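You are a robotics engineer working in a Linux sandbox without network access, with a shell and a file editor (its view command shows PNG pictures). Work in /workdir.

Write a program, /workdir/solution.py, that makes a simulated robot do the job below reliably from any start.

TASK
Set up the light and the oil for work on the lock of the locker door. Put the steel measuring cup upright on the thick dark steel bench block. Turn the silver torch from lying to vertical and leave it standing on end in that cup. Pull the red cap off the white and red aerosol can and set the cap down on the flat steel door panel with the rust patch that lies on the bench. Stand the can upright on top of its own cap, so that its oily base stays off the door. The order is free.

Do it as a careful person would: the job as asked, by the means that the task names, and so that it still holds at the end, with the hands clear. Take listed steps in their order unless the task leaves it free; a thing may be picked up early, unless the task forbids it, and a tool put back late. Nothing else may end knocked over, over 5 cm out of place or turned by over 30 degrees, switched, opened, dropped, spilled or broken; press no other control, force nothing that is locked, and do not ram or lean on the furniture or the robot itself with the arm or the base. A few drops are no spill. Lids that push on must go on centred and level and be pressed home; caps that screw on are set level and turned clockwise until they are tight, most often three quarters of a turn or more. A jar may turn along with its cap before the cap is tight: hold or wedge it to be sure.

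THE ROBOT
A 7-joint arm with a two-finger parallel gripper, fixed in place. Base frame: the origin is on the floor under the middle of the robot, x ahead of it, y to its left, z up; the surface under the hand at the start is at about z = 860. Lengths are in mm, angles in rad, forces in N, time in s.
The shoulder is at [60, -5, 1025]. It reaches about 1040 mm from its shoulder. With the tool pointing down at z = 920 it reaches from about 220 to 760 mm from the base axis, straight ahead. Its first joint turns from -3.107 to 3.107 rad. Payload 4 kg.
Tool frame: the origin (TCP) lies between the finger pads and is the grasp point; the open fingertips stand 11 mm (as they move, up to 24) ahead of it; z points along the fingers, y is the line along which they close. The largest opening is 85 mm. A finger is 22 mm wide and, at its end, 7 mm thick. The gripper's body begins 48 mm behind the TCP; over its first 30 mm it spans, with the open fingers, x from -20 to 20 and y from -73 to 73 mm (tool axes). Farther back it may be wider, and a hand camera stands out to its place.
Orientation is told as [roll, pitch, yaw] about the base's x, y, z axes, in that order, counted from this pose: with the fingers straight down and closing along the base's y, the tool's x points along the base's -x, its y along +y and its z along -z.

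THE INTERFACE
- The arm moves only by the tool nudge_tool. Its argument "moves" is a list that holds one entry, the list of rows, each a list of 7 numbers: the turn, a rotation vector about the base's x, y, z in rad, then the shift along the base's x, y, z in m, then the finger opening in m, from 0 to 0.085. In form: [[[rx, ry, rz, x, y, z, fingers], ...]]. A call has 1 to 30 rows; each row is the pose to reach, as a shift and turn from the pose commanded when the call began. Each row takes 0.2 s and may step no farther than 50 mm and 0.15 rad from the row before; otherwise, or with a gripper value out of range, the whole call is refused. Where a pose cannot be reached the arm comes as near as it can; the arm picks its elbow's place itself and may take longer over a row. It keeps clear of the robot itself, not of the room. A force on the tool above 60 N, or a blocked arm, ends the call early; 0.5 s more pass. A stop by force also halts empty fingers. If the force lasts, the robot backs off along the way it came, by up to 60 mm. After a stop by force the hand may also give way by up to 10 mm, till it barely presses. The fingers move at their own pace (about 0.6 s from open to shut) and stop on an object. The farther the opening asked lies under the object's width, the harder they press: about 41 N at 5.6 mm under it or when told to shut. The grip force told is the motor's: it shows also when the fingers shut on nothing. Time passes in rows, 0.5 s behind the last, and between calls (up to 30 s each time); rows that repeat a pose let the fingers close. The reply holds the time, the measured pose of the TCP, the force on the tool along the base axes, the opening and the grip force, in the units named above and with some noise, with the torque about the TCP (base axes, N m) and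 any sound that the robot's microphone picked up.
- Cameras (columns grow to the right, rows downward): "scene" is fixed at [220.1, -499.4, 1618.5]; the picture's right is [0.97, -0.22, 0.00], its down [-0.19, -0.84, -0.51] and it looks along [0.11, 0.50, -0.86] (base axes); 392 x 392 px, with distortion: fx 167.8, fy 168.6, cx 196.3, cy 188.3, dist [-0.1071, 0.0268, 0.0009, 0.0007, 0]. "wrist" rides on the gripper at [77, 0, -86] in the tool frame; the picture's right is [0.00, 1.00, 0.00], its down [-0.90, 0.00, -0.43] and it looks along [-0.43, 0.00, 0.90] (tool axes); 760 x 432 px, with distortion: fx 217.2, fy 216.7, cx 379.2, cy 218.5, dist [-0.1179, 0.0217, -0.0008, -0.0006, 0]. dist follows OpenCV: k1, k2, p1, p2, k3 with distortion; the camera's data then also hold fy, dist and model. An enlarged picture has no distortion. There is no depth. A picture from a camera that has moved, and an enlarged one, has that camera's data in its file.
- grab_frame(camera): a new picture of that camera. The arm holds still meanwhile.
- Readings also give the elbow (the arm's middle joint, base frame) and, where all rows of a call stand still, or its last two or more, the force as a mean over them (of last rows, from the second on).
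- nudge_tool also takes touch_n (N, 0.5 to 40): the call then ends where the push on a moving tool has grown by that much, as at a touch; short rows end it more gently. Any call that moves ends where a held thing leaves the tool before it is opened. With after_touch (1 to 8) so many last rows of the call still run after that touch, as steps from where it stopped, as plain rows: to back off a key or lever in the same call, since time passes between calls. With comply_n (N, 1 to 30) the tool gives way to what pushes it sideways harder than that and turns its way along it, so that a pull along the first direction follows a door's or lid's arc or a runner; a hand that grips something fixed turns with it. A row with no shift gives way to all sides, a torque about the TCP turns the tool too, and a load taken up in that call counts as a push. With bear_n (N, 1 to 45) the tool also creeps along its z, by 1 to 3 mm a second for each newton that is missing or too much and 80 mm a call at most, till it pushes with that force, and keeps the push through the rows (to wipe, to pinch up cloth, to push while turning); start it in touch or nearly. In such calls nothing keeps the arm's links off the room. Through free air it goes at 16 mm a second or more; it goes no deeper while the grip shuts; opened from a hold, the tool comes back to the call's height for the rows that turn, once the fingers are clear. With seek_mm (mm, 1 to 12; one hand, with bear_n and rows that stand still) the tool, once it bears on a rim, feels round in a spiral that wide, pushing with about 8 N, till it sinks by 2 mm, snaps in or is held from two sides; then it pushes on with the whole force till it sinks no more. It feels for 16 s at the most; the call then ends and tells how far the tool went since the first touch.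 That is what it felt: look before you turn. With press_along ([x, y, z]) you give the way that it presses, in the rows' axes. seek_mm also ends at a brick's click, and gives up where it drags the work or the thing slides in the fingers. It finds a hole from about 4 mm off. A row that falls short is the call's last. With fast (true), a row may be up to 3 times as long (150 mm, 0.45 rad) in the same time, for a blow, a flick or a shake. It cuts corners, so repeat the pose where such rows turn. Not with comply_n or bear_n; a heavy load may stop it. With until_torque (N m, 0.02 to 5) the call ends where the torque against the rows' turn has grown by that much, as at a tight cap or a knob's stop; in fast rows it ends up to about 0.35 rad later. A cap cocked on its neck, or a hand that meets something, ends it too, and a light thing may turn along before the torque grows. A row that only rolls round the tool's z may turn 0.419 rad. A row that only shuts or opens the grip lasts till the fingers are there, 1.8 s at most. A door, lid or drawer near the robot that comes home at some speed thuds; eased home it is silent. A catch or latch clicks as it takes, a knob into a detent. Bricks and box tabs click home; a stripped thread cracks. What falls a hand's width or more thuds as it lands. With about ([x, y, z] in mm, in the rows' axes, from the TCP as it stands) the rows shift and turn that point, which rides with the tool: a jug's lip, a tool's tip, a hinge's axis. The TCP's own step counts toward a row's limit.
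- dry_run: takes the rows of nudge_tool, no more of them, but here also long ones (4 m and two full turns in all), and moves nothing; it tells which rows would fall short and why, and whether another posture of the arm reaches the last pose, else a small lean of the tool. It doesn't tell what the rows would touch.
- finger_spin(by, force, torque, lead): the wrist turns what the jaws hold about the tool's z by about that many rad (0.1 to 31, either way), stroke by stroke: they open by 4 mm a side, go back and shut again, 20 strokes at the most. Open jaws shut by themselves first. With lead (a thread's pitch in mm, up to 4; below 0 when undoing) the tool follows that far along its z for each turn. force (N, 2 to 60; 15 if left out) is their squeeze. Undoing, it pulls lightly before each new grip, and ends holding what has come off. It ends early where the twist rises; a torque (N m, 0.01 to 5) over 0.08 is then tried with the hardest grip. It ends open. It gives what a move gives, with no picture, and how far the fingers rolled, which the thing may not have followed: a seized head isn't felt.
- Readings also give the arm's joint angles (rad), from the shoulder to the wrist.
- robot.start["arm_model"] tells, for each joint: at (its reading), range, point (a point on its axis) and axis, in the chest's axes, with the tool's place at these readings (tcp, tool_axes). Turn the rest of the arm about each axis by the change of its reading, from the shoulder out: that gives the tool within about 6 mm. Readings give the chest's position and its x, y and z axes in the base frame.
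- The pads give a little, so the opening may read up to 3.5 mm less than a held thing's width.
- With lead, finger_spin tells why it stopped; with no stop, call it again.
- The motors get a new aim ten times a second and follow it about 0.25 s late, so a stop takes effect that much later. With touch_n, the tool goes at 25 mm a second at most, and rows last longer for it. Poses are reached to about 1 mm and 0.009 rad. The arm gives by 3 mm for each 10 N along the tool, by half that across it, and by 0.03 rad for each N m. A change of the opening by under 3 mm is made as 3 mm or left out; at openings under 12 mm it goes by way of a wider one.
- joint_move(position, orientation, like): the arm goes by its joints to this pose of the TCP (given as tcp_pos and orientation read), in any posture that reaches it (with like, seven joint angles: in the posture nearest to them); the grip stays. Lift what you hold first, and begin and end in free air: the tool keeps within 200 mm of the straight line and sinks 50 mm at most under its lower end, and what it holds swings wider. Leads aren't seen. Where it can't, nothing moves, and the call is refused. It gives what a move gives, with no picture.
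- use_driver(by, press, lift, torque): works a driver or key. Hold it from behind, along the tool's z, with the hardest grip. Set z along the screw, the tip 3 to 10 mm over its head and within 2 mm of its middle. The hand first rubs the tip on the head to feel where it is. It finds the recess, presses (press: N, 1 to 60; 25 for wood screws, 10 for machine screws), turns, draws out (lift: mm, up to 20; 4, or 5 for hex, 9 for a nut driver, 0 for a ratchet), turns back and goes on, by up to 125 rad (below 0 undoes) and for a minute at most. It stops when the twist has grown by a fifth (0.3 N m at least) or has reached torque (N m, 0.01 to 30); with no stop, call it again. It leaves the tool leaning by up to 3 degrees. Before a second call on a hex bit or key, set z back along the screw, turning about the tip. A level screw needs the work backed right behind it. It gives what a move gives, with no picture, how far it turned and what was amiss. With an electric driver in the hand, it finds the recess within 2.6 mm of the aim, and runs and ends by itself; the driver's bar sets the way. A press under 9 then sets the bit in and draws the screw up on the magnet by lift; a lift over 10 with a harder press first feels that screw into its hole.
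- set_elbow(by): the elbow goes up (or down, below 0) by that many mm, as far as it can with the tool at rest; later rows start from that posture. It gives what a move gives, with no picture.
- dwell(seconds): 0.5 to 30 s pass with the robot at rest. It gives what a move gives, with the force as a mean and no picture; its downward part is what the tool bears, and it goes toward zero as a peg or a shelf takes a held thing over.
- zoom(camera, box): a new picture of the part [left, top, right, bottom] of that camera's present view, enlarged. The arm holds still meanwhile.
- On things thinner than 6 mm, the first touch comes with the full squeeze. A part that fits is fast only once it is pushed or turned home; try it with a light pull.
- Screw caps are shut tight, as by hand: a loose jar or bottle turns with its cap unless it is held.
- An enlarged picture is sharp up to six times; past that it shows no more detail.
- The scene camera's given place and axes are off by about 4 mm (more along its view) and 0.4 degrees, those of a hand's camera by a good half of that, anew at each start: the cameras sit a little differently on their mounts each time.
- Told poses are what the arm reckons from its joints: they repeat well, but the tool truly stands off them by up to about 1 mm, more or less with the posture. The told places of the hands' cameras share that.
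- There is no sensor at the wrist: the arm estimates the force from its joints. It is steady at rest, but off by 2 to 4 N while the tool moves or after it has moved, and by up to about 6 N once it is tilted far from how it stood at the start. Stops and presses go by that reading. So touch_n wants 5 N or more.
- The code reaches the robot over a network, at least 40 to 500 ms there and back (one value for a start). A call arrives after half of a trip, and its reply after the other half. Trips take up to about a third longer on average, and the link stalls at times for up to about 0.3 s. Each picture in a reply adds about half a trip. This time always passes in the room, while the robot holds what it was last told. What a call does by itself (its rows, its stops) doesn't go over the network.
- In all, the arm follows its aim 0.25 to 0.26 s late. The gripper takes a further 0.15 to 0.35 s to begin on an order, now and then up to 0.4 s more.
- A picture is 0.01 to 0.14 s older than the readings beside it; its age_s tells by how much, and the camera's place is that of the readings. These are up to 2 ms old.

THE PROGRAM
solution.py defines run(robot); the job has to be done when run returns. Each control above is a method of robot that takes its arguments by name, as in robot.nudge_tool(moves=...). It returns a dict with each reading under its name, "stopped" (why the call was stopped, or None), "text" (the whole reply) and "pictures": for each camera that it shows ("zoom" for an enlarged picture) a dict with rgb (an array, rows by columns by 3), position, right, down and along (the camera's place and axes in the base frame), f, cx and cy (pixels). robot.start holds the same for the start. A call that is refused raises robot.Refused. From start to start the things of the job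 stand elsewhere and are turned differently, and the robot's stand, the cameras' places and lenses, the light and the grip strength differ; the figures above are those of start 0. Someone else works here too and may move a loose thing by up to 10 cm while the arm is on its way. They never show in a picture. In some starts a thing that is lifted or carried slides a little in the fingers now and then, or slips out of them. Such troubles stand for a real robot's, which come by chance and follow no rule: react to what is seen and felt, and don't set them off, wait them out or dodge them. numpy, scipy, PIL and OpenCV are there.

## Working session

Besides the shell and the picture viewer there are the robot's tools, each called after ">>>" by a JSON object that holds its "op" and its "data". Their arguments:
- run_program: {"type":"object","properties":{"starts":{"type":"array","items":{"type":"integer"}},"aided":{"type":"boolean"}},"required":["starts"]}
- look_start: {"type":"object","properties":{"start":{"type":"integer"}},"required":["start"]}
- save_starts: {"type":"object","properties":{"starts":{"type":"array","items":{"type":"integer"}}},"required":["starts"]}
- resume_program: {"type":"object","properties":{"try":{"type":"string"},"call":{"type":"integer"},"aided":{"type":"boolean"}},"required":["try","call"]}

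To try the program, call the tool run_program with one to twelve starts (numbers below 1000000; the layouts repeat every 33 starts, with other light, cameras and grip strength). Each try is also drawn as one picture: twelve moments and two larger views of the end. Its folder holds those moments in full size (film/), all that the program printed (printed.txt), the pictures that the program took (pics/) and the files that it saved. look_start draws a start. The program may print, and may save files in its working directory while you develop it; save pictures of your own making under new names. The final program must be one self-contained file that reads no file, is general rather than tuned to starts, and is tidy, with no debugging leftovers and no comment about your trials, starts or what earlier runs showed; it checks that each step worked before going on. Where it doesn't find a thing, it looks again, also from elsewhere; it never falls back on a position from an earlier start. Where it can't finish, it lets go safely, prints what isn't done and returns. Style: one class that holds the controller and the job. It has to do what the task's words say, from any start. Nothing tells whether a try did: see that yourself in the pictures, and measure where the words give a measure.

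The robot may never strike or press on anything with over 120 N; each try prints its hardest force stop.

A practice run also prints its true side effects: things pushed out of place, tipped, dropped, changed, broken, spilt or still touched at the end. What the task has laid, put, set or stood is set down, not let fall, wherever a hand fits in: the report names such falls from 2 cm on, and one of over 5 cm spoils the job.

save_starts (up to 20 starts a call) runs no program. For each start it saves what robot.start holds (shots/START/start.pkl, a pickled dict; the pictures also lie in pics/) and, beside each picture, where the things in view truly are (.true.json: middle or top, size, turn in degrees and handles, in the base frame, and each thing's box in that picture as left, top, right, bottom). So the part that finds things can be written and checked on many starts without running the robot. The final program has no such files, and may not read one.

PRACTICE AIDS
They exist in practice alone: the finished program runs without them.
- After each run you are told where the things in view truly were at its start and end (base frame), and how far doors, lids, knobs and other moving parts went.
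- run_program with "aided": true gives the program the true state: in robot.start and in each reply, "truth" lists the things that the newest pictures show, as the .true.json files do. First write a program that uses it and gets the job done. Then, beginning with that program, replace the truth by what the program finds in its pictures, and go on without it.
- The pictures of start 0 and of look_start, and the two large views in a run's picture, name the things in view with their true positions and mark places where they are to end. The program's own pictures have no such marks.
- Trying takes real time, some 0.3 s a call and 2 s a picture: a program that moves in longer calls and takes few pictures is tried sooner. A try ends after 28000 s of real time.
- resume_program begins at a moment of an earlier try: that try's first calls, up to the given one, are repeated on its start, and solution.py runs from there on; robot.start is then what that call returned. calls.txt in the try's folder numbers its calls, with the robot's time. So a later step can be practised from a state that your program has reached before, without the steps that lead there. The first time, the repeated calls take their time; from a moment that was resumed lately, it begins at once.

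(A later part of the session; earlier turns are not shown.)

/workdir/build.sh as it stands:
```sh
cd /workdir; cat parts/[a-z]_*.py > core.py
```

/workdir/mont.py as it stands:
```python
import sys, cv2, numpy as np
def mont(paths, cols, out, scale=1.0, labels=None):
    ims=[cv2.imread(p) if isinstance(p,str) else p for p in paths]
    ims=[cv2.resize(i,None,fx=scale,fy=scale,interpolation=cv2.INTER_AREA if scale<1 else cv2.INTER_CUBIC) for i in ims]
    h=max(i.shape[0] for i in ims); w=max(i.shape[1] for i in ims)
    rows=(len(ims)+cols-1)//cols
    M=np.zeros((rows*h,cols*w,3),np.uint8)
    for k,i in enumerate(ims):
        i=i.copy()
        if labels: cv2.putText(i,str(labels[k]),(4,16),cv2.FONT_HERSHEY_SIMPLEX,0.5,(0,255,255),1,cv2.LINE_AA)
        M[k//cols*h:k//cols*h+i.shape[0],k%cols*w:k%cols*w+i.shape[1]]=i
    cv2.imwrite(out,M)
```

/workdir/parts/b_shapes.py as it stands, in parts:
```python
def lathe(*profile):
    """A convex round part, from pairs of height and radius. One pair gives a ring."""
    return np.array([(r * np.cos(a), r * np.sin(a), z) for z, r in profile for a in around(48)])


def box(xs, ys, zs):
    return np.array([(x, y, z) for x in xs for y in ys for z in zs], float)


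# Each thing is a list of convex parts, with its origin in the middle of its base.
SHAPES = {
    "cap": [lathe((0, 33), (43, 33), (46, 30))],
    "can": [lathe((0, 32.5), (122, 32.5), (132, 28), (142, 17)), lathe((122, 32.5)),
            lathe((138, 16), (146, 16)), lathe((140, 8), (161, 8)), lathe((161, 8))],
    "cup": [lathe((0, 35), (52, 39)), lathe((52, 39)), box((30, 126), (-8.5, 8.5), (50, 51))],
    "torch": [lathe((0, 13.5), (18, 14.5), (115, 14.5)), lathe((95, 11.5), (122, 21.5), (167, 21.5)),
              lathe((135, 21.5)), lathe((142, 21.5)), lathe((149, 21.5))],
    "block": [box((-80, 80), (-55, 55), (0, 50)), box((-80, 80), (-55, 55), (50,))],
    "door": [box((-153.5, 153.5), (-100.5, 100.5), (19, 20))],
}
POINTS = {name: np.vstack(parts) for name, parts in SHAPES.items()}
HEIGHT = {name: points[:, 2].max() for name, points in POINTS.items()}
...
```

```bash
cd /workdir && cat solution.py dev.py pv.py vw.py ev.sh fake.py cal.py
```

```text
import sys; sys.path.insert(0,'/workdir')
from dev import *
class Aided(Job):
    def pull(s):
        for n,t in s.robot.truth.items():
            if n!=s.held: s.things[n]=tpose(t)
    def zoom(s,cam,P,size):
        p=s.robot.start['pictures'][cam]
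        if cam=='wrist':
            pos=apply(s.tool,np.array([[77.,0,-86]]))[0]; ax=np.array([[0,1,0],[-.902,0,-.431],[-.431,0,.902]])@s.tool[:3,:3].T
        else: pos=p['position']; ax=np.array([p['right'],p['down'],p['along']])
        d=ax@(P-pos); x,y=d[:2]/d[2]; r2=x*x+y*y; k=1+p['dist'][0]*r2+p['dist'][1]*r2*r2
        H,W=p['rgb'].shape[:2]; h=min(max(size*p['f']/np.linalg.norm(d),H/12),H/2-1); w=h*W/H
        u=np.clip(p['cx']+p['f']*x*k,w,W-w); v=np.clip(p['cy']+p['fy']*y*k,h,H-h)
        s.robot.zoom(camera=cam,box=[int(u-w),int(v-h),int(u+w),int(v+h)])
    def look_at(s,name):
        P=apply(s.things[name],np.array([[0,0,HEIGHT[name]/2]]))[0]
        s.zoom('scene',P,230); s.robot.zoom(camera='wrist',box=[0,0,760,432])
        known=dict(s.things); s.pull()
        if name in ('cap','can') and name!=s.held: s.things[name][:3,:3]=known[name][:3,:3]
        if name in ('cap',) and s.things[name][2,3]>980 and not s.held: s.things[name][2,3]=990
        if s.held:
            t=s.robot.truth[s.held]; T=tpose(t)
            mid=np.array([0,0,HEIGHT[s.held]/2,1])
            if s.held!='cup':
                d=(T@mid-s.things[s.held]@mid)[:3]
                if np.abs(d).max()>2.5:
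                    s.things[s.held]=shift(*d)@s.things[s.held]; s.in_hand=np.linalg.inv(s.tool)@s.things[s.held]
    def find_all(s):
        s.robot.zoom(camera='scene',box=[0,0,392,392]); s.robot.zoom(camera='wrist',box=[0,0,760,432])
        s.pull(); P=s.things['can'][:3,3]; a=azimuth(P)
        for i,(spin,da) in enumerate(((1.2,0.1),(0,0),(-1.2,-0.35))):
            T=shift(60+400*np.cos(a+da),400*np.sin(a+da),1230)@facing(a+da+spin,0.3)
            (s.travel if i else s.unwind)(T); s.robot.zoom(camera='wrist',box=[0,0,760,432])
        s.pull()
def run(robot): go(Aided,robot)
import sys, pickle, builtins, traceback, os
sys.path.insert(0,'/workdir')
import numpy as np
from core import *
import core
_log=open('log.txt','a',buffering=1)
def log(*a): builtins.print(*a,file=_log)
NAMES={'measuring cup':'cup','steel bench block':'block','torch':'torch','penetrating oil can':'can','locker box door panel':'door','lid':'cap'}
def tpose(t):
    n=NAMES[t['name']]; c=np.array(t['centre'],float); y=np.radians(t['yaw'])
    if n=='door': return shift(c[0],c[1],c[2]-10)@turn('ZYZ',y,0,0)
    if n=='cup': return shift(*c)@turn('ZYZ',y,0,0)@shift(-43.5,0,-26)
    if n=='torch':
        return shift(*c)@turn('ZY',y,-np.radians(t['tilt']))@shift(z=-3)@turn('Y',np.pi/2-0.055)@shift(0,0,-83.5)
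    return shift(*c)@turn('ZYZ',y,0,0)@shift(z=-HEIGHT[n]/2)
SKIP=('time','tcp_pos','orientation','wrist_force','ft_torque','width','grasp_force','joint angles','elbow','chest position','chest axes','mean force',"joints allow a turn about the tool's z of")
class Spy:
    def __init__(s,robot):
        s.r=robot; s.start=robot.start; s.Refused=robot.Refused; s.job=None; s.n=0; s.inh=(None,0); s.truth={}; s.pics=[]; s.take(robot.start,'start')
    def take(s,r,tag):
        s.moved=''
        for t in r.get('truth',[]):
            if t['name'] in NAMES:
                n=NAMES[t['name']]; o=s.truth.get(n); s.truth[n]=t
                if o and n!=(s.job and s.job.held) and (np.abs(np.subtract(o['centre'],t['centre'])).max()>2 or abs(o['tilt']-t['tilt'])>2 or abs((o['yaw']-t['yaw']+180)%360-180)>(4 if n!='torch' or t['tilt']<60 else 999)):
                    s.moved+=' MOVED %s %s dy%d t%d'%(n,np.subtract(t['centre'],o['centre']).astype(int).tolist(),(t['yaw']-o['yaw']+180)%360-180,t['tilt'])
        now={NAMES[t['name']]:t for t in r.get('truth',[]) if t['name'] in NAMES}
        for k,p in (r.get('pictures') or {}).items():
            s.pics.append(dict(p,kind=k,tag=tag,call=s.n,truth=now,reading={a:(r if 'tcp_pos' in r else s.job.reply)[a] for a in ('tcp_pos','orientation','width')},held=s.job and s.job.held,things=s.job and dict(s.job.things)))
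        return now
    def __getattr__(s,k):
        f=getattr(s.r,k)
        def g(**a):
            r=f(**a); s.n+=1
            who=' '.join(x.name for x in traceback.extract_stack()[-6:-1] if x.name not in ('run','rows','<module>','g'))
            now=s.take(r,who)
            if k=='dry_run': return r
            h=s.job and s.job.held; x=''
            if h and h in now:
                T=shift(*r['tcp_pos'])@turn('ZYX',*r['orientation'][::-1])@np.diag([-1.,1,-1,1]) if 'tcp_pos' in r else s.job.tool
                x='| %s in hand %s y%d t%d'%(h,((np.array(now[h]['centre'])-T[:3,3])@T[:3,:3]).round(0),now[h]['yaw'],now[h]['tilt'])
            if h and h in now:
                v=(np.array(now[h]['centre'])-T[:3,3])@T[:3,:3]
                if s.inh[0]==h and np.abs(v-s.inh[1]).max()>2.5: x+=' SLID %s'%(v-s.inh[1]).round(0)
                s.inh=(h,v)
            elif not h: s.inh=(None,0)
            x+=s.moved
            if 'elbow' in r and 'can' in s.truth and h not in ('can','cap'):
                T=shift(*r['tcp_pos'])@turn('ZYX',*r['orientation'][::-1])@np.diag([-1.,1,-1,1])
                P=np.linspace(T[:3,3]-309*T[:3,2],r['elbow'],12)-s.truth['can']['centre']
                d=np.hypot(np.maximum(np.hypot(P[:,0],P[:,1])-33,0),np.maximum(P[:,2]-81,0)).min()-46
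                if d<50: x+=' FOREARM %d'%d
            if k in ('zoom','grab_frame'): log('%d %s %s'%(s.n,k,a.get('camera')),x)
            else: log('%d t%.0f %s'%(s.n,r['time'],who[-24:]),[round(v) for v in r['tcp_pos'][:2]]+r['tcp_pos'][2:],'q',np.round(r['joint angles'],1).tolist(),'F',[round(v) for v in r['wrist_force']],'w',r['width'],round(r['grasp_force']),(r['stopped'] or '')[:28],x,*[l for l in r['text'].split('\n') if l.split(':')[0] not in SKIP and not l.startswith(('stopped','truth'))])
            return r
        return g
    def save(s):
        import cv2
        for p in s.pics: p['rgb']=cv2.imencode('.png',p['rgb'])[1]
        pickle.dump(s.pics,open('views.pkl','wb'))
def go(cls,robot):
    spy=Spy(robot); job=cls(spy); spy.job=job
    try: job.run()
    except Exception as e:
        log('FAILED',traceback.format_exc()[-700:]); builtins.print('FAILED',repr(e))
    spy.save()
from vw import *
import os,time; os.chdir('/tmp')
from dev import *
def toolof(r): return shift(*r['tcp_pos'])@turn('ZYX',*r['orientation'][::-1])@np.diag([-1.,1,-1,1])
def mk(v):
    T=toolof(v['reading']); m,r=hand_spheres(v['reading']['width'])
    w=make_view(v,'wrist' if v['wrist'] else 'scene',(apply(T,m),r)); w['rgb']=v['rgb']; w['tool']=T; return w
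def draw(w,things,names=None,sc=1):
    im=cv2.resize((255*(w['rgb'][...,::-1]/255.)**0.7).astype('u1'),None,fx=sc,fy=sc,interpolation=cv2.INTER_CUBIC)
    for n in names or things:
        p,nr=outline(w,n,things)
        if not len(p): continue
        c,_=edges(w,n,p,nr); a=agreement(c,np.zeros(len(p)),1.0)
        for (u,v),g in zip(project(w,p)[0],a): cv2.circle(im,(int((u+.5)*sc),int((v+.5)*sc)),0 if sc<2 else 1,(0,255,0) if g>.4 else (255,0,255),-1)
    return im
def err(n,T,t):
    G=tpose(t); mid=np.array([0,0,HEIGHT[n]/2,1]); d=(T@mid-G@mid)[:3]
    if n in('cap','can','torch'): a=np.degrees(np.arccos(np.clip(T[:3,2]@G[:3,2],-1,1)))
    else:
        a=np.degrees(np.arctan2(T[1,0],T[0,0])-np.arctan2(G[1,0],G[0,0])); p=360 if n=='cup' else 180; a=(a+p/2)%p-p/2
    return d,a
REST={'cap':shift(z=990),'cup':shift(z=860),'block':shift(z=860),'door':shift(z=860),'torch':shift(z=874.4)@turn('Y',np.pi/2-0.055)}
def survey(V,verbose=False):
    S=[v for v in V if v['wrist'] and v['kind']=='zoom'][1:4]; W=[mk(v) for v in S]; truth={}
    for v in S: truth.update(v['truth'])
    things={}; out=[]
    for n in ('cap','door','block','cup','torch'):
        if n=='torch':
            can=things.pop('can'); mount,things=calibrate(W,things,list(things)); things['can']=things['cap']@shift(z=-130)
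            for w in W: w['pose']=w['told']@mount
        C=candidates(W,n,REST[n],(450,100),750); R=[]
        for sc,T in C:
            T,sup,cnt=fit(W,n,{**things,n:T},6*FLAT); R.append((sc+sup,sc,sup,cnt,T))
        R.sort(key=lambda r:-r[0]); things[n]=R[0][-1]
        if n=='cap': things['can']=things[n]@shift(z=-130)
        d,a=err(n,things[n],truth[n])
        out.append('%s %.2f/%.2f (%.2f/%.2f)%s'%(n,*R[0][1:3],*R[1][1:3],' WRONG' if np.abs(d).max()>10 or abs(a)>10 else ''))
    if verbose:
        print(*out); print('    mount',mount[:3,3].round(1),np.degrees(Rotation.from_matrix(mount[:3,:3]).as_rotvec()).round(2),*['%s %s %.0f'%(n,err(n,T,truth[n])[0][:2].round(1),err(n,T,truth[n])[1]) for n,T in things.items() if n!='can'])
    return W,things,mount
if __name__=='__main__':
    ims=[]
    for run in sys.argv[1:]:
        t=time.time(); W,things,mount=survey(load(run),True); print('   ',run,'%.1fs'%(time.time()-t))
        ims=[draw(w,things,sc=2)[:640,200:1300] for w in W]
    mont(ims,2,'/workdir/v/a.png',0.8)
import pickle,cv2,sys,glob,numpy as np
sys.path.insert(0,'/workdir')
from mont import mont
def load(run):
    V=pickle.load(open(f'/workdir/runs/{run}/views.pkl','rb'))
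    for v in V: v['rgb']=cv2.imdecode(v['rgb'],1); v['wrist']=v['rgb'].shape[1]>500
    return V
if __name__=='__main__':
    V=[v for v in load(sys.argv[1]) if v['kind']=='zoom' and v['wrist']==(sys.argv[2]=='w')]
    a,b=int(sys.argv[3]),int(sys.argv[4]); V=V[a:b]
    mont([v['rgb'][...,::-1] for v in V],int(sys.argv[5]),'/workdir/v/a.png',float(sys.argv[6]),['%d %s'%(v['call'],v['held'] or '') for v in V])
# events in the logs of a run
for d in runs/$1_start*; do echo "== $d"; grep -hE "${2:-MOVED|SLID|FOREARM|heard|FAILED|Trouble|left the tool|out of reach}" $d/log.txt | sed -E 's/ q \[[^]]*\]//; s/stopped in row//' | cut -c1-${3:-170}; done
# kinematic stand-in for the robot: checks the planner on saved starts
import sys, pickle, json, time
sys.path.insert(0,'/workdir')
import numpy as np
from dev import *
class Fake:
    class Refused(Exception): pass
    def __init__(s,k):
        s.start=pickle.load(open(f'/workdir/shots/{k}/start.pkl','rb')); s.truth={}
        for c in ('scene','wrist'):
            for t in json.load(open(f'/workdir/shots/{k}/pics/000_{c}.true.json'))['things']:
                if t['name'] in NAMES: s.truth[NAMES[t['name']]]=t
        s.nrows=0
    def rep(s,T,w,stop=None):
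        return dict(tcp_pos=T[:3,3].tolist(),orientation=Rotation.from_matrix(T[:3,:3]@np.diag([-1.,1,-1])).as_euler('xyz').tolist(),width=w,stopped=stop,text='pop')
    def joint_move(s,position,orientation,like): return dict(tcp_pos=position,orientation=orientation,width=85,stopped=None,text='')
    def nudge_tool(s,moves,touch_n=None):
        m=np.array(moves[0]); T0=s.job.tool; prev=T0; stop=None
        if touch_n and s.job.held: m=m[:-4]; stop='as much as was asked'
        for r in m:
            T=T0.copy(); T[:3,:3]=Rotation.from_rotvec(r[:3]).as_matrix()@T0[:3,:3]; T[:3,3]+=r[3:6]*1000
            g=gap(T,prev); prev=T; s.nrows+=1
            if g[0]>50 or g[1]>0.15: print('   STEP',g)
            q=joints_of(T)
            if (q<JOINT_LOW-0.03).any() or (q>JOINT_HIGH+0.03).any(): s.bad.add(s.job.now+str(np.where((q<JOINT_LOW-0.03)|(q>JOINT_HIGH+0.03))[0]))
        return s.rep(T,r[6]*1000 or {'cap':65,'can':65,'cup':1,'torch':28}[s.job.now],stop)
class J(Job):
    now=''
    def look_at(s,n): pass
    def take(s,n):
        s.now=n; super().take(n); s.out.append('%s tilt %d q%s'%(n,np.degrees(np.arccos(-s.tool[2,2])),np.round(joints_of(s.tool)[3:],1).tolist()))
    def fingers(s,w):
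        if w>0: s.out.append('> %d q%s c%d'%(np.degrees(np.arccos(-s.tool[2,2])),np.round(joints_of(s.tool)[3:],1).tolist(),s.clearance(s.tool,w,skip=(s.now,))))
        super().fingers(w)
    def find_all(s):
        for n,t in s.robot.truth.items(): s.things[n]=tpose(t)
        a=azimuth(s.things['can'][:3,3]); s.unwind(shift(60+430*np.cos(a),430*np.sin(a),1220)@facing(a-1.4,0.3))
if __name__=='__main__':
  for k in (map(int,sys.argv[1:]) if sys.argv[1:] else range(33)):
    f=Fake(k); f.bad=set(); j=J(f); j.out=[]; f.job=j; t=time.time()
    try: j.run()
    except (Trouble,KeyError) as e: j.out.append('FAIL '+repr(e))
    d=np.linalg.inv(j.things['door'])@j.things['cap'][:,3]
    print(k,'%.0fs'%(time.time()-t),f.nrows,d[:2].round(),*j.out[(2 if len(j.out)>7 else 0):],f.bad or '')
from pv import *
import core
def truthviews(run):
    V=[v for v in load(run) if v['wrist'] and v['kind']=='zoom']; out=[]
    for v in V:
        w=mk(v); w['things']={n:tpose(t) for n,t in v['truth'].items() if n=='torch' or n=='door' or t['tilt']<=1}; w['v']=v; out.append(w)
    return out
def jointcal(W,extra=False):
    mount=np.eye(4); spread=np.array([2.5]*3+[.005]*3)*2; ex=np.zeros(2)
    for width in (4,2.5,1.5,1.2):
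        E=[];C=[]
        for w in W:
            w['pose']=w['told']@mount
            for n in w['things']:
                if n in('torch','can'): continue
                p,nr=outline(w,n,w['things'])
                if len(p):
                    c,pull=edges(w,n,p,nr); px=project(w,p)[0]-w['middle']
                    E.append(np.hstack([-leverage(w['pose'],p,pull)*spread,px*nr*0.01*extra])); C.append(c)
        m=settle(np.vstack(E),np.vstack(C),False,width); ex=m[6:]*0.01
        mount=mount@twisted(m[:6]*spread)
    for w in W: w['pose']=w['told']@mount
    return mount,ex
if __name__=='__main__':
    R={}; M={}
    for run in sys.argv[1:]:
        W=truthviews(run); m2,ex=jointcal(W,True); mount,_=jointcal(W); M[run]=mount
        print(run,mount[:3,3].round(1),np.degrees(Rotation.from_matrix(mount[:3,:3]).as_rotvec()).round(2),'scale',ex.round(4),'grain %.3f'%np.median([w['grain'] for w in W]))
        for w in W:
            for n,T in w['things'].items():
                p,nr=outline(w,n,w['things'])
                if not len(p): continue
                c,pull=edges(w,n,p,nr); k=np.linalg.norm(pull,axis=1); loc=(p-T[:3,3])@T[:3,:3]; d=(pull/k[:,None])@T[:3,:3]
                wt=c*np.exp(-.5*(OFFSETS/2.5)**2); tot=wt.sum(1)+1e-9; off=OFFSETS[wt.argmax(1)]/k
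                for l,dd,o,t,kk in zip(loc,d,off,wt.max(1),k):
                    if kk<(0.8 if n in('torch','can','cap','cup') else 0.4): continue
                    key=(n,int(round(l[2]/12)*12) if n!='can' else int(l[2]//4*4*(l[2]>115)),'z' if abs(dd[2])>.8 else ('x' if abs(dd[0])>abs(dd[1]) else 'y') if n in('door','block') else 'r',int(np.hypot(*l[:2])//8*8) if n=='can' else int(np.hypot(*l[:2])>42) if n=='cup' else 0)
                    R.setdefault(key,[]).append((o,t))
    pickle.dump(M,open('/workdir/mounts.pkl','wb'))
    print(*['%s%s n%d %.1f q%.2f |'%(k[0],k[1:],len(r),np.median([o for o,t in r if t>.3] or [9]),np.mean([t for o,t in r])) for k,r in sorted(R.items()) if len(r)>60])
```

```bash
cd /workdir && ls runs/017_start1 && python vw.py 017_start1 w 0 16 4 0.6 && cp v/a.png v/b.png && python vw.py 017_start1 w 16 32 4 0.6
```

```text
calls.txt
film
film.png
log.txt
pics
printed.txt
solution.py
views.pkl
```

View /workdir/v/b.png

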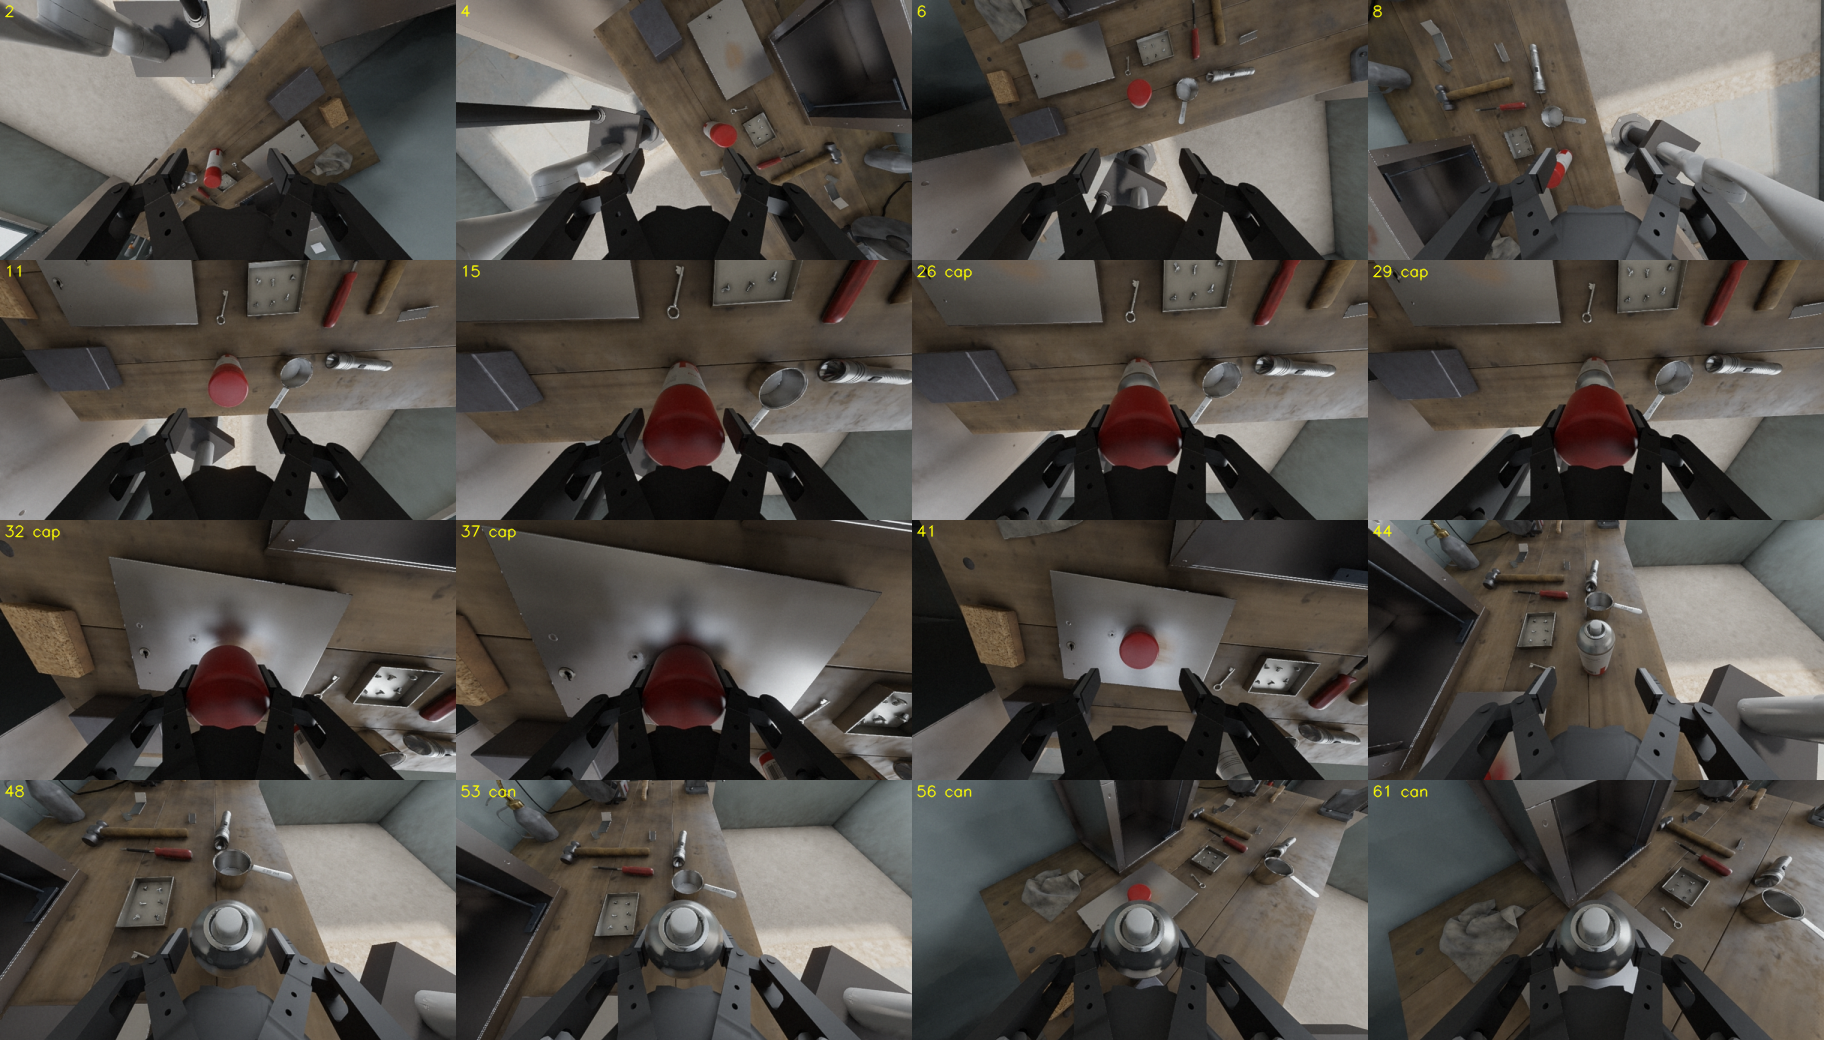

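View /workdir/v/a.png

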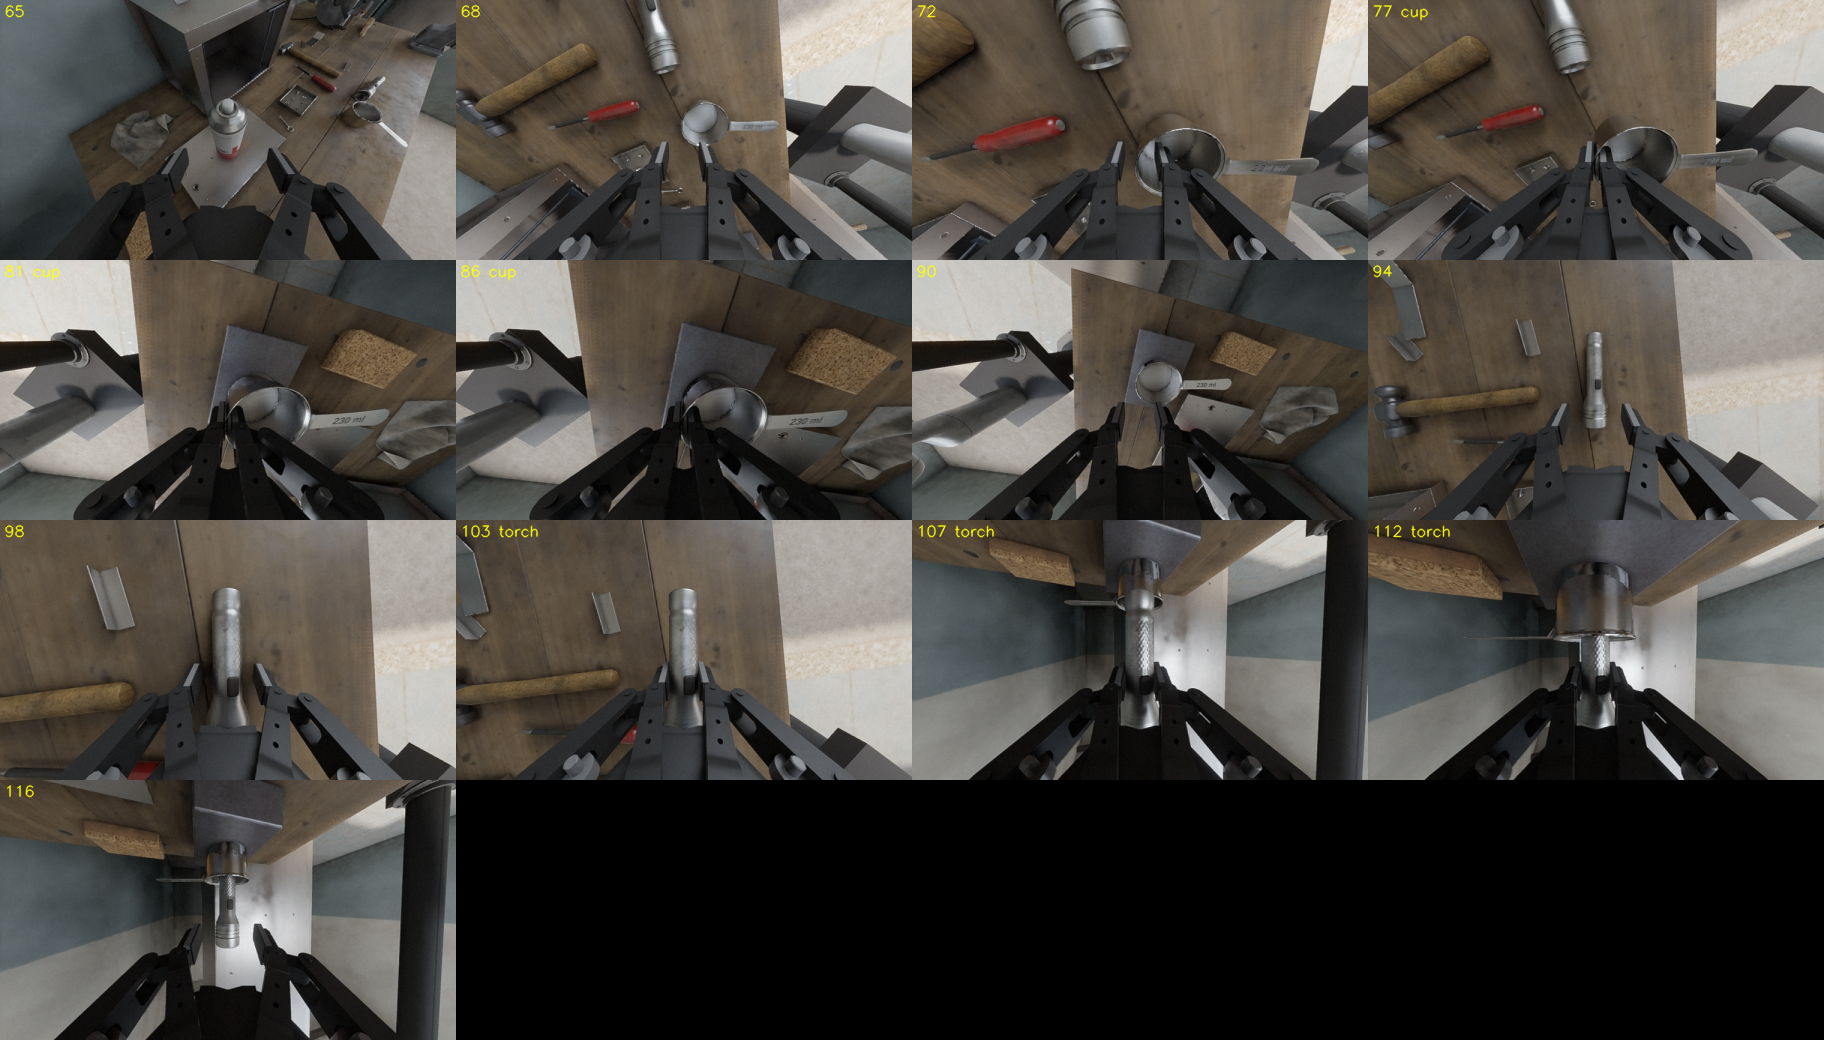

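```bash
cd /workdir && python - <<'E'
import re
s=open('parts/b_shapes.py').read()
a=s.index('SHAPES = {'); b=s.index('POINTS =')
s=s[:a]+'''SHAPES = {
    "cap": [lathe((0, 32.3), (42.5, 32), (46, 28.5))],
    "can": [lathe((0, 32.5), (122, 32.5), (132, 29), (142, 17)), lathe((122, 32.5)),
            lathe((138, 16), (146, 16)), lathe((140, 8), (161, 8)), lathe((161, 8))],
    "cup": [lathe((0, 35), (52, 39.3)), lathe((52, 39.3)), box((30, 126), (-8.5, 8.5), (50, 51))],
    "torch": [lathe((0, 13), (18, 14.5), (115, 14.5)), lathe((95, 11), (122, 21.2), (164, 21.5), (166.5, 20)),
              lathe((135, 21.5)), lathe((142, 21.5)), lathe((149, 21.5))],
    "block": [box((-79.4, 79.4), (-54.4, 54.4), (0, 50)), box((-79.4, 79.4), (-54.4, 54.4), (50,))],
    "door": [box((-153.5, 153.5), (-100.5, 100.5), (19, 20))],
}
'''+s[b:]
open('parts/b_shapes.py','w').write(s)
E
sh build.sh; sh ev.sh 017 "MOVED" 200 | sed -E 's/F \[[^]]*\]//' | cut -c1-150 | head -70; python cal.py 017_start{1,2,3,5,6,8,9,10} | cut -c1-2500
```

```text
== runs/017_start1
38 t47 go put fingers [502, 539, 898.0]  w 85.2 0   MOVED cap [-1, 0, -3] dy0 t0
74 t91 go take fingers [649, 113, 906.1]  w 5.5 19   MOVED cup [2, 0, -1] dy1 t3
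87 t111 go put fingers [208, 507, 955.9]  w 34.1 0   MOVED cup [-2, -3, 1] dy0 t0
== runs/017_start10
68 t92 go take fingers [403, 40, 905.7]  w 5.1 38   MOVED cup [-1, 1, 0] dy1 t3
80 t104 go put fingers [281, 359, 956.8]  w 34.0 0   MOVED cup [0, -2, 0] dy0 t0
== runs/017_start2
68 t75 go take fingers [472, 214, 905.0]  w 4.4 32   MOVED cup [2, 2, 0] dy2 t3
80 t89 go put fingers [130, 510, 955.8]  w 34.0 0   MOVED cup [1, -3, 1] dy1 t0
== runs/017_start3
24 t44 go pull_cap straight [438, 223, 1050.2]  w 65.9 29  | cap in hand [ 0.  0. -8.] y25 t0 MOVED can [0, 1, 45] dy0 t1
27 t46 go put straight [438, 223, 1064.4]  w 65.9 28  | cap in hand [ 1.  0. -9.] y25 t0 MOVED can [0, 0, 15] dy0 t1
28 zoom scene | cap in hand [  1.   0. -10.] y25 t0 MOVED can [0, 2, -37] dy0 t1
29 zoom wrist | cap in hand [  1.   0. -10.] y25 t0 MOVED cup [16, -8, -4] dy17 t31 MOVED can [30, -119, -59] dy-13 t83
== runs/017_start5
59 t106 go put fingers [465, 504, 1042.2]  w 85.2 0   MOVED can [5, 0, -3] dy0 t0
71 t126 go take fingers [506, 182, 905.0]  w 4.8 30   MOVED cup [0, 0, 0] dy1 t3
84 t149 go put fingers [165, 458, 961.1]  w 34.0 0   MOVED cup [0, -2, 1] dy0 t0
== runs/017_start6
68 t95 go take fingers [535, 331, 905.6]  w 5.6 27   MOVED cup [2, 2, -1] dy0 t4
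81 t114 go put fingers [177, 465, 955.0]  w 33.9 0   MOVED cup [-2, -2, 1] dy0 t0
== runs/017_start8
38 t55 go put fingers [756, 42, 896.4]  w 85.1 0   MOVED cap [1, -1, -3] dy0 t0
86 t110 go put fingers [583, 288, 955.7]  w 33.9 0   MOVED cup [0, -2, 0] dy0 t0
== runs/017_start9
71 t90 go take fingers [477, 216, 905.5]  w 5.6 43   MOVED cup [0, 0, -1] dy0 t3
84 t108 go put fingers [171, 343, 956.8]  w 34.0 0   MOVED cup [-1, -3, 1] dy0 t0
017_start1 [ 1.7  1.2 -0.6] [-0.08 -0.2  -0.05] scale [-0.0002  0.0014] grain 0.024
017_start2 [ 2.9 -1.4 -1.4] [-0.22  0.07 -0.  ] scale [-0.0058 -0.0069] grain 0.019
017_start3 [0.7 0.7 0.8] [ 0.19 -0.01  0.11] scale [0.002  0.0002] grain 0.030
017_start5 [ 2.7 -3.5 -1.5] [-0.33 -0.02 -0.06] scale [-0.0001 -0.0008] grain 0.022
017_start6 [ 0.6 -0.   0.7] [ 0.02  0.18 -0.25] scale [-0.0102 -0.0073] grain 0.025
017_start8 [ 0.2 -0.6 -1.5] [ 0.06 -0.07  0.1 ] scale [-0.004  -0.0047] grain 0.019
017_start9 [ 3.1 -1.5  4.7] [-0.25 -0.06  0.23] scale [0.0013 0.0008] grain 0.022
017_start10 [ 4.9 -2.6  4.2] [-0.16  0.18  0.01] scale [0.0015 0.0014] grain 0.019
block(0, 'x', 0) n1010 -0.6 q0.65 | block(0, 'y', 0) n1782 0.0 q0.67 | block(0, 'z', 0) n465 -0.6 q0.70 | block(12, 'x', 0) n157 0.0 q0.75 | block(12, 'y', 0) n148 -0.6 q0.75 | block(24, 'x', 0) n165 0.0 q0.79 | block(24, 'y', 0) n134 -0.6 q0.78 | block(36, 'x', 0) n152 0.0 q0.78 | block(36, 'y', 0) n131 -0.6 q0.78 | block(48, 'x', 0) n4638 0.0 q0.76 | block(48, 'y', 0) n6372 0.0 q0.76 | block(48, 'z', 0) n2679 -0.4 q0.74 | can(0, 'r', 32) n1325 0.0 q0.69 | can(120, 'r', 32) n5872 0.0 q0.55 | can(120, 'z', 32) n99 -0.3 q0.07 | can(128, 'r', 24) n66 -0.7 q0.53 | can(132, 'r', 24) n1414 0.5 q0.66 | can(144, 'r', 8) n2112 0.3 q0.46 | can(156, 'r', 0) n65 0.0 q0.69 | can(160, 'r', 0) n2897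 -0.2 q0.55 | can(160, 'z', 0) n74 0.0 q0.42 | cap(0, 'r', 0) n1867 -0.3 q0.72 | cap(0, 'z', 0) n179 -1.1 q0.60 | cap(12, 'r', 0) n424 0.0 q0.83 | cap(24, 'r', 0) n458 0.0 q0.86 | cap(36, 'r', 0) n417 0.0 q0.87 | cap(48, 'r', 0) n1508 -0.4 q0.77 | cap(48, 'z', 0) n221 0.0 q0.81 | cup(0, 'r', 0) n1125 0.0 q0.40 | cup(0, 'z', 0) n135 0.0 q0.46 | cup(12, 'r', 0) n260 -0.5 q0.40 | cup(24, 'r', 0) n296 -0.5 q0.44 | cup(36, 'r', 0) n319 -0.8 q0.50 | cup(48, 'r', 0) n8126 0.0 q0.69 | cup(48, 'r', 1) n3933 0.0 q0.74 | cup(48, 'z', 0) n1328 0.0 q0.60 | cup(48, 'z', 1) n724 -0.5 q0.55 | door(24, 'x', 0) n3277 0.0 q0.86 | door(24, 'y', 0) n4422 0.0 q0.86 | door(24, 'z', 0) n1558 0.0 q0.76 | torch(0, 'r', 0) n395 0.0 q0.43 | torch(0, 'z', 0) n131 -0.8 q0.26 | torch(12, 'r', 0) n289 0.0 q0.52 | torch(24, 'r', 0) n375 0.0 q0.54 | torch(36, 'r', 0) n359 0.0 q0.61 | torch(48, 'r', 0) n436 0.0 q0.63 | torch(60, 'r', 0) n471 0.3 q0.66 | torch(72, 'r', 0) n449 0.0 q0.61 | torch(84, 'r', 0) n355 0.4 q0.63 | torch(96, 'r', 0) n363 0.5 q0.59 | torch(108, 'r', 0) n594 -0.4 q0.50 | torch(120, 'r', 0) n715 -0.5 q0.56 | torch(132, 'r', 0) n1625 0.2 q0.52 | torch(132, 'z', 0) n579 0.5 q0.39 | torch(144, 'r', 0) n2519 0.3 q0.48 | torch(144, 'z', 0) n1299 0.2 q0.40 | torch(156, 'r', 0) n541 0.4 q0.57 | torch(168, 'r', 0) n619 -0.2 q0.49 | torch(168, 'z', 0) n698 -0.7 q0.53 |
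```

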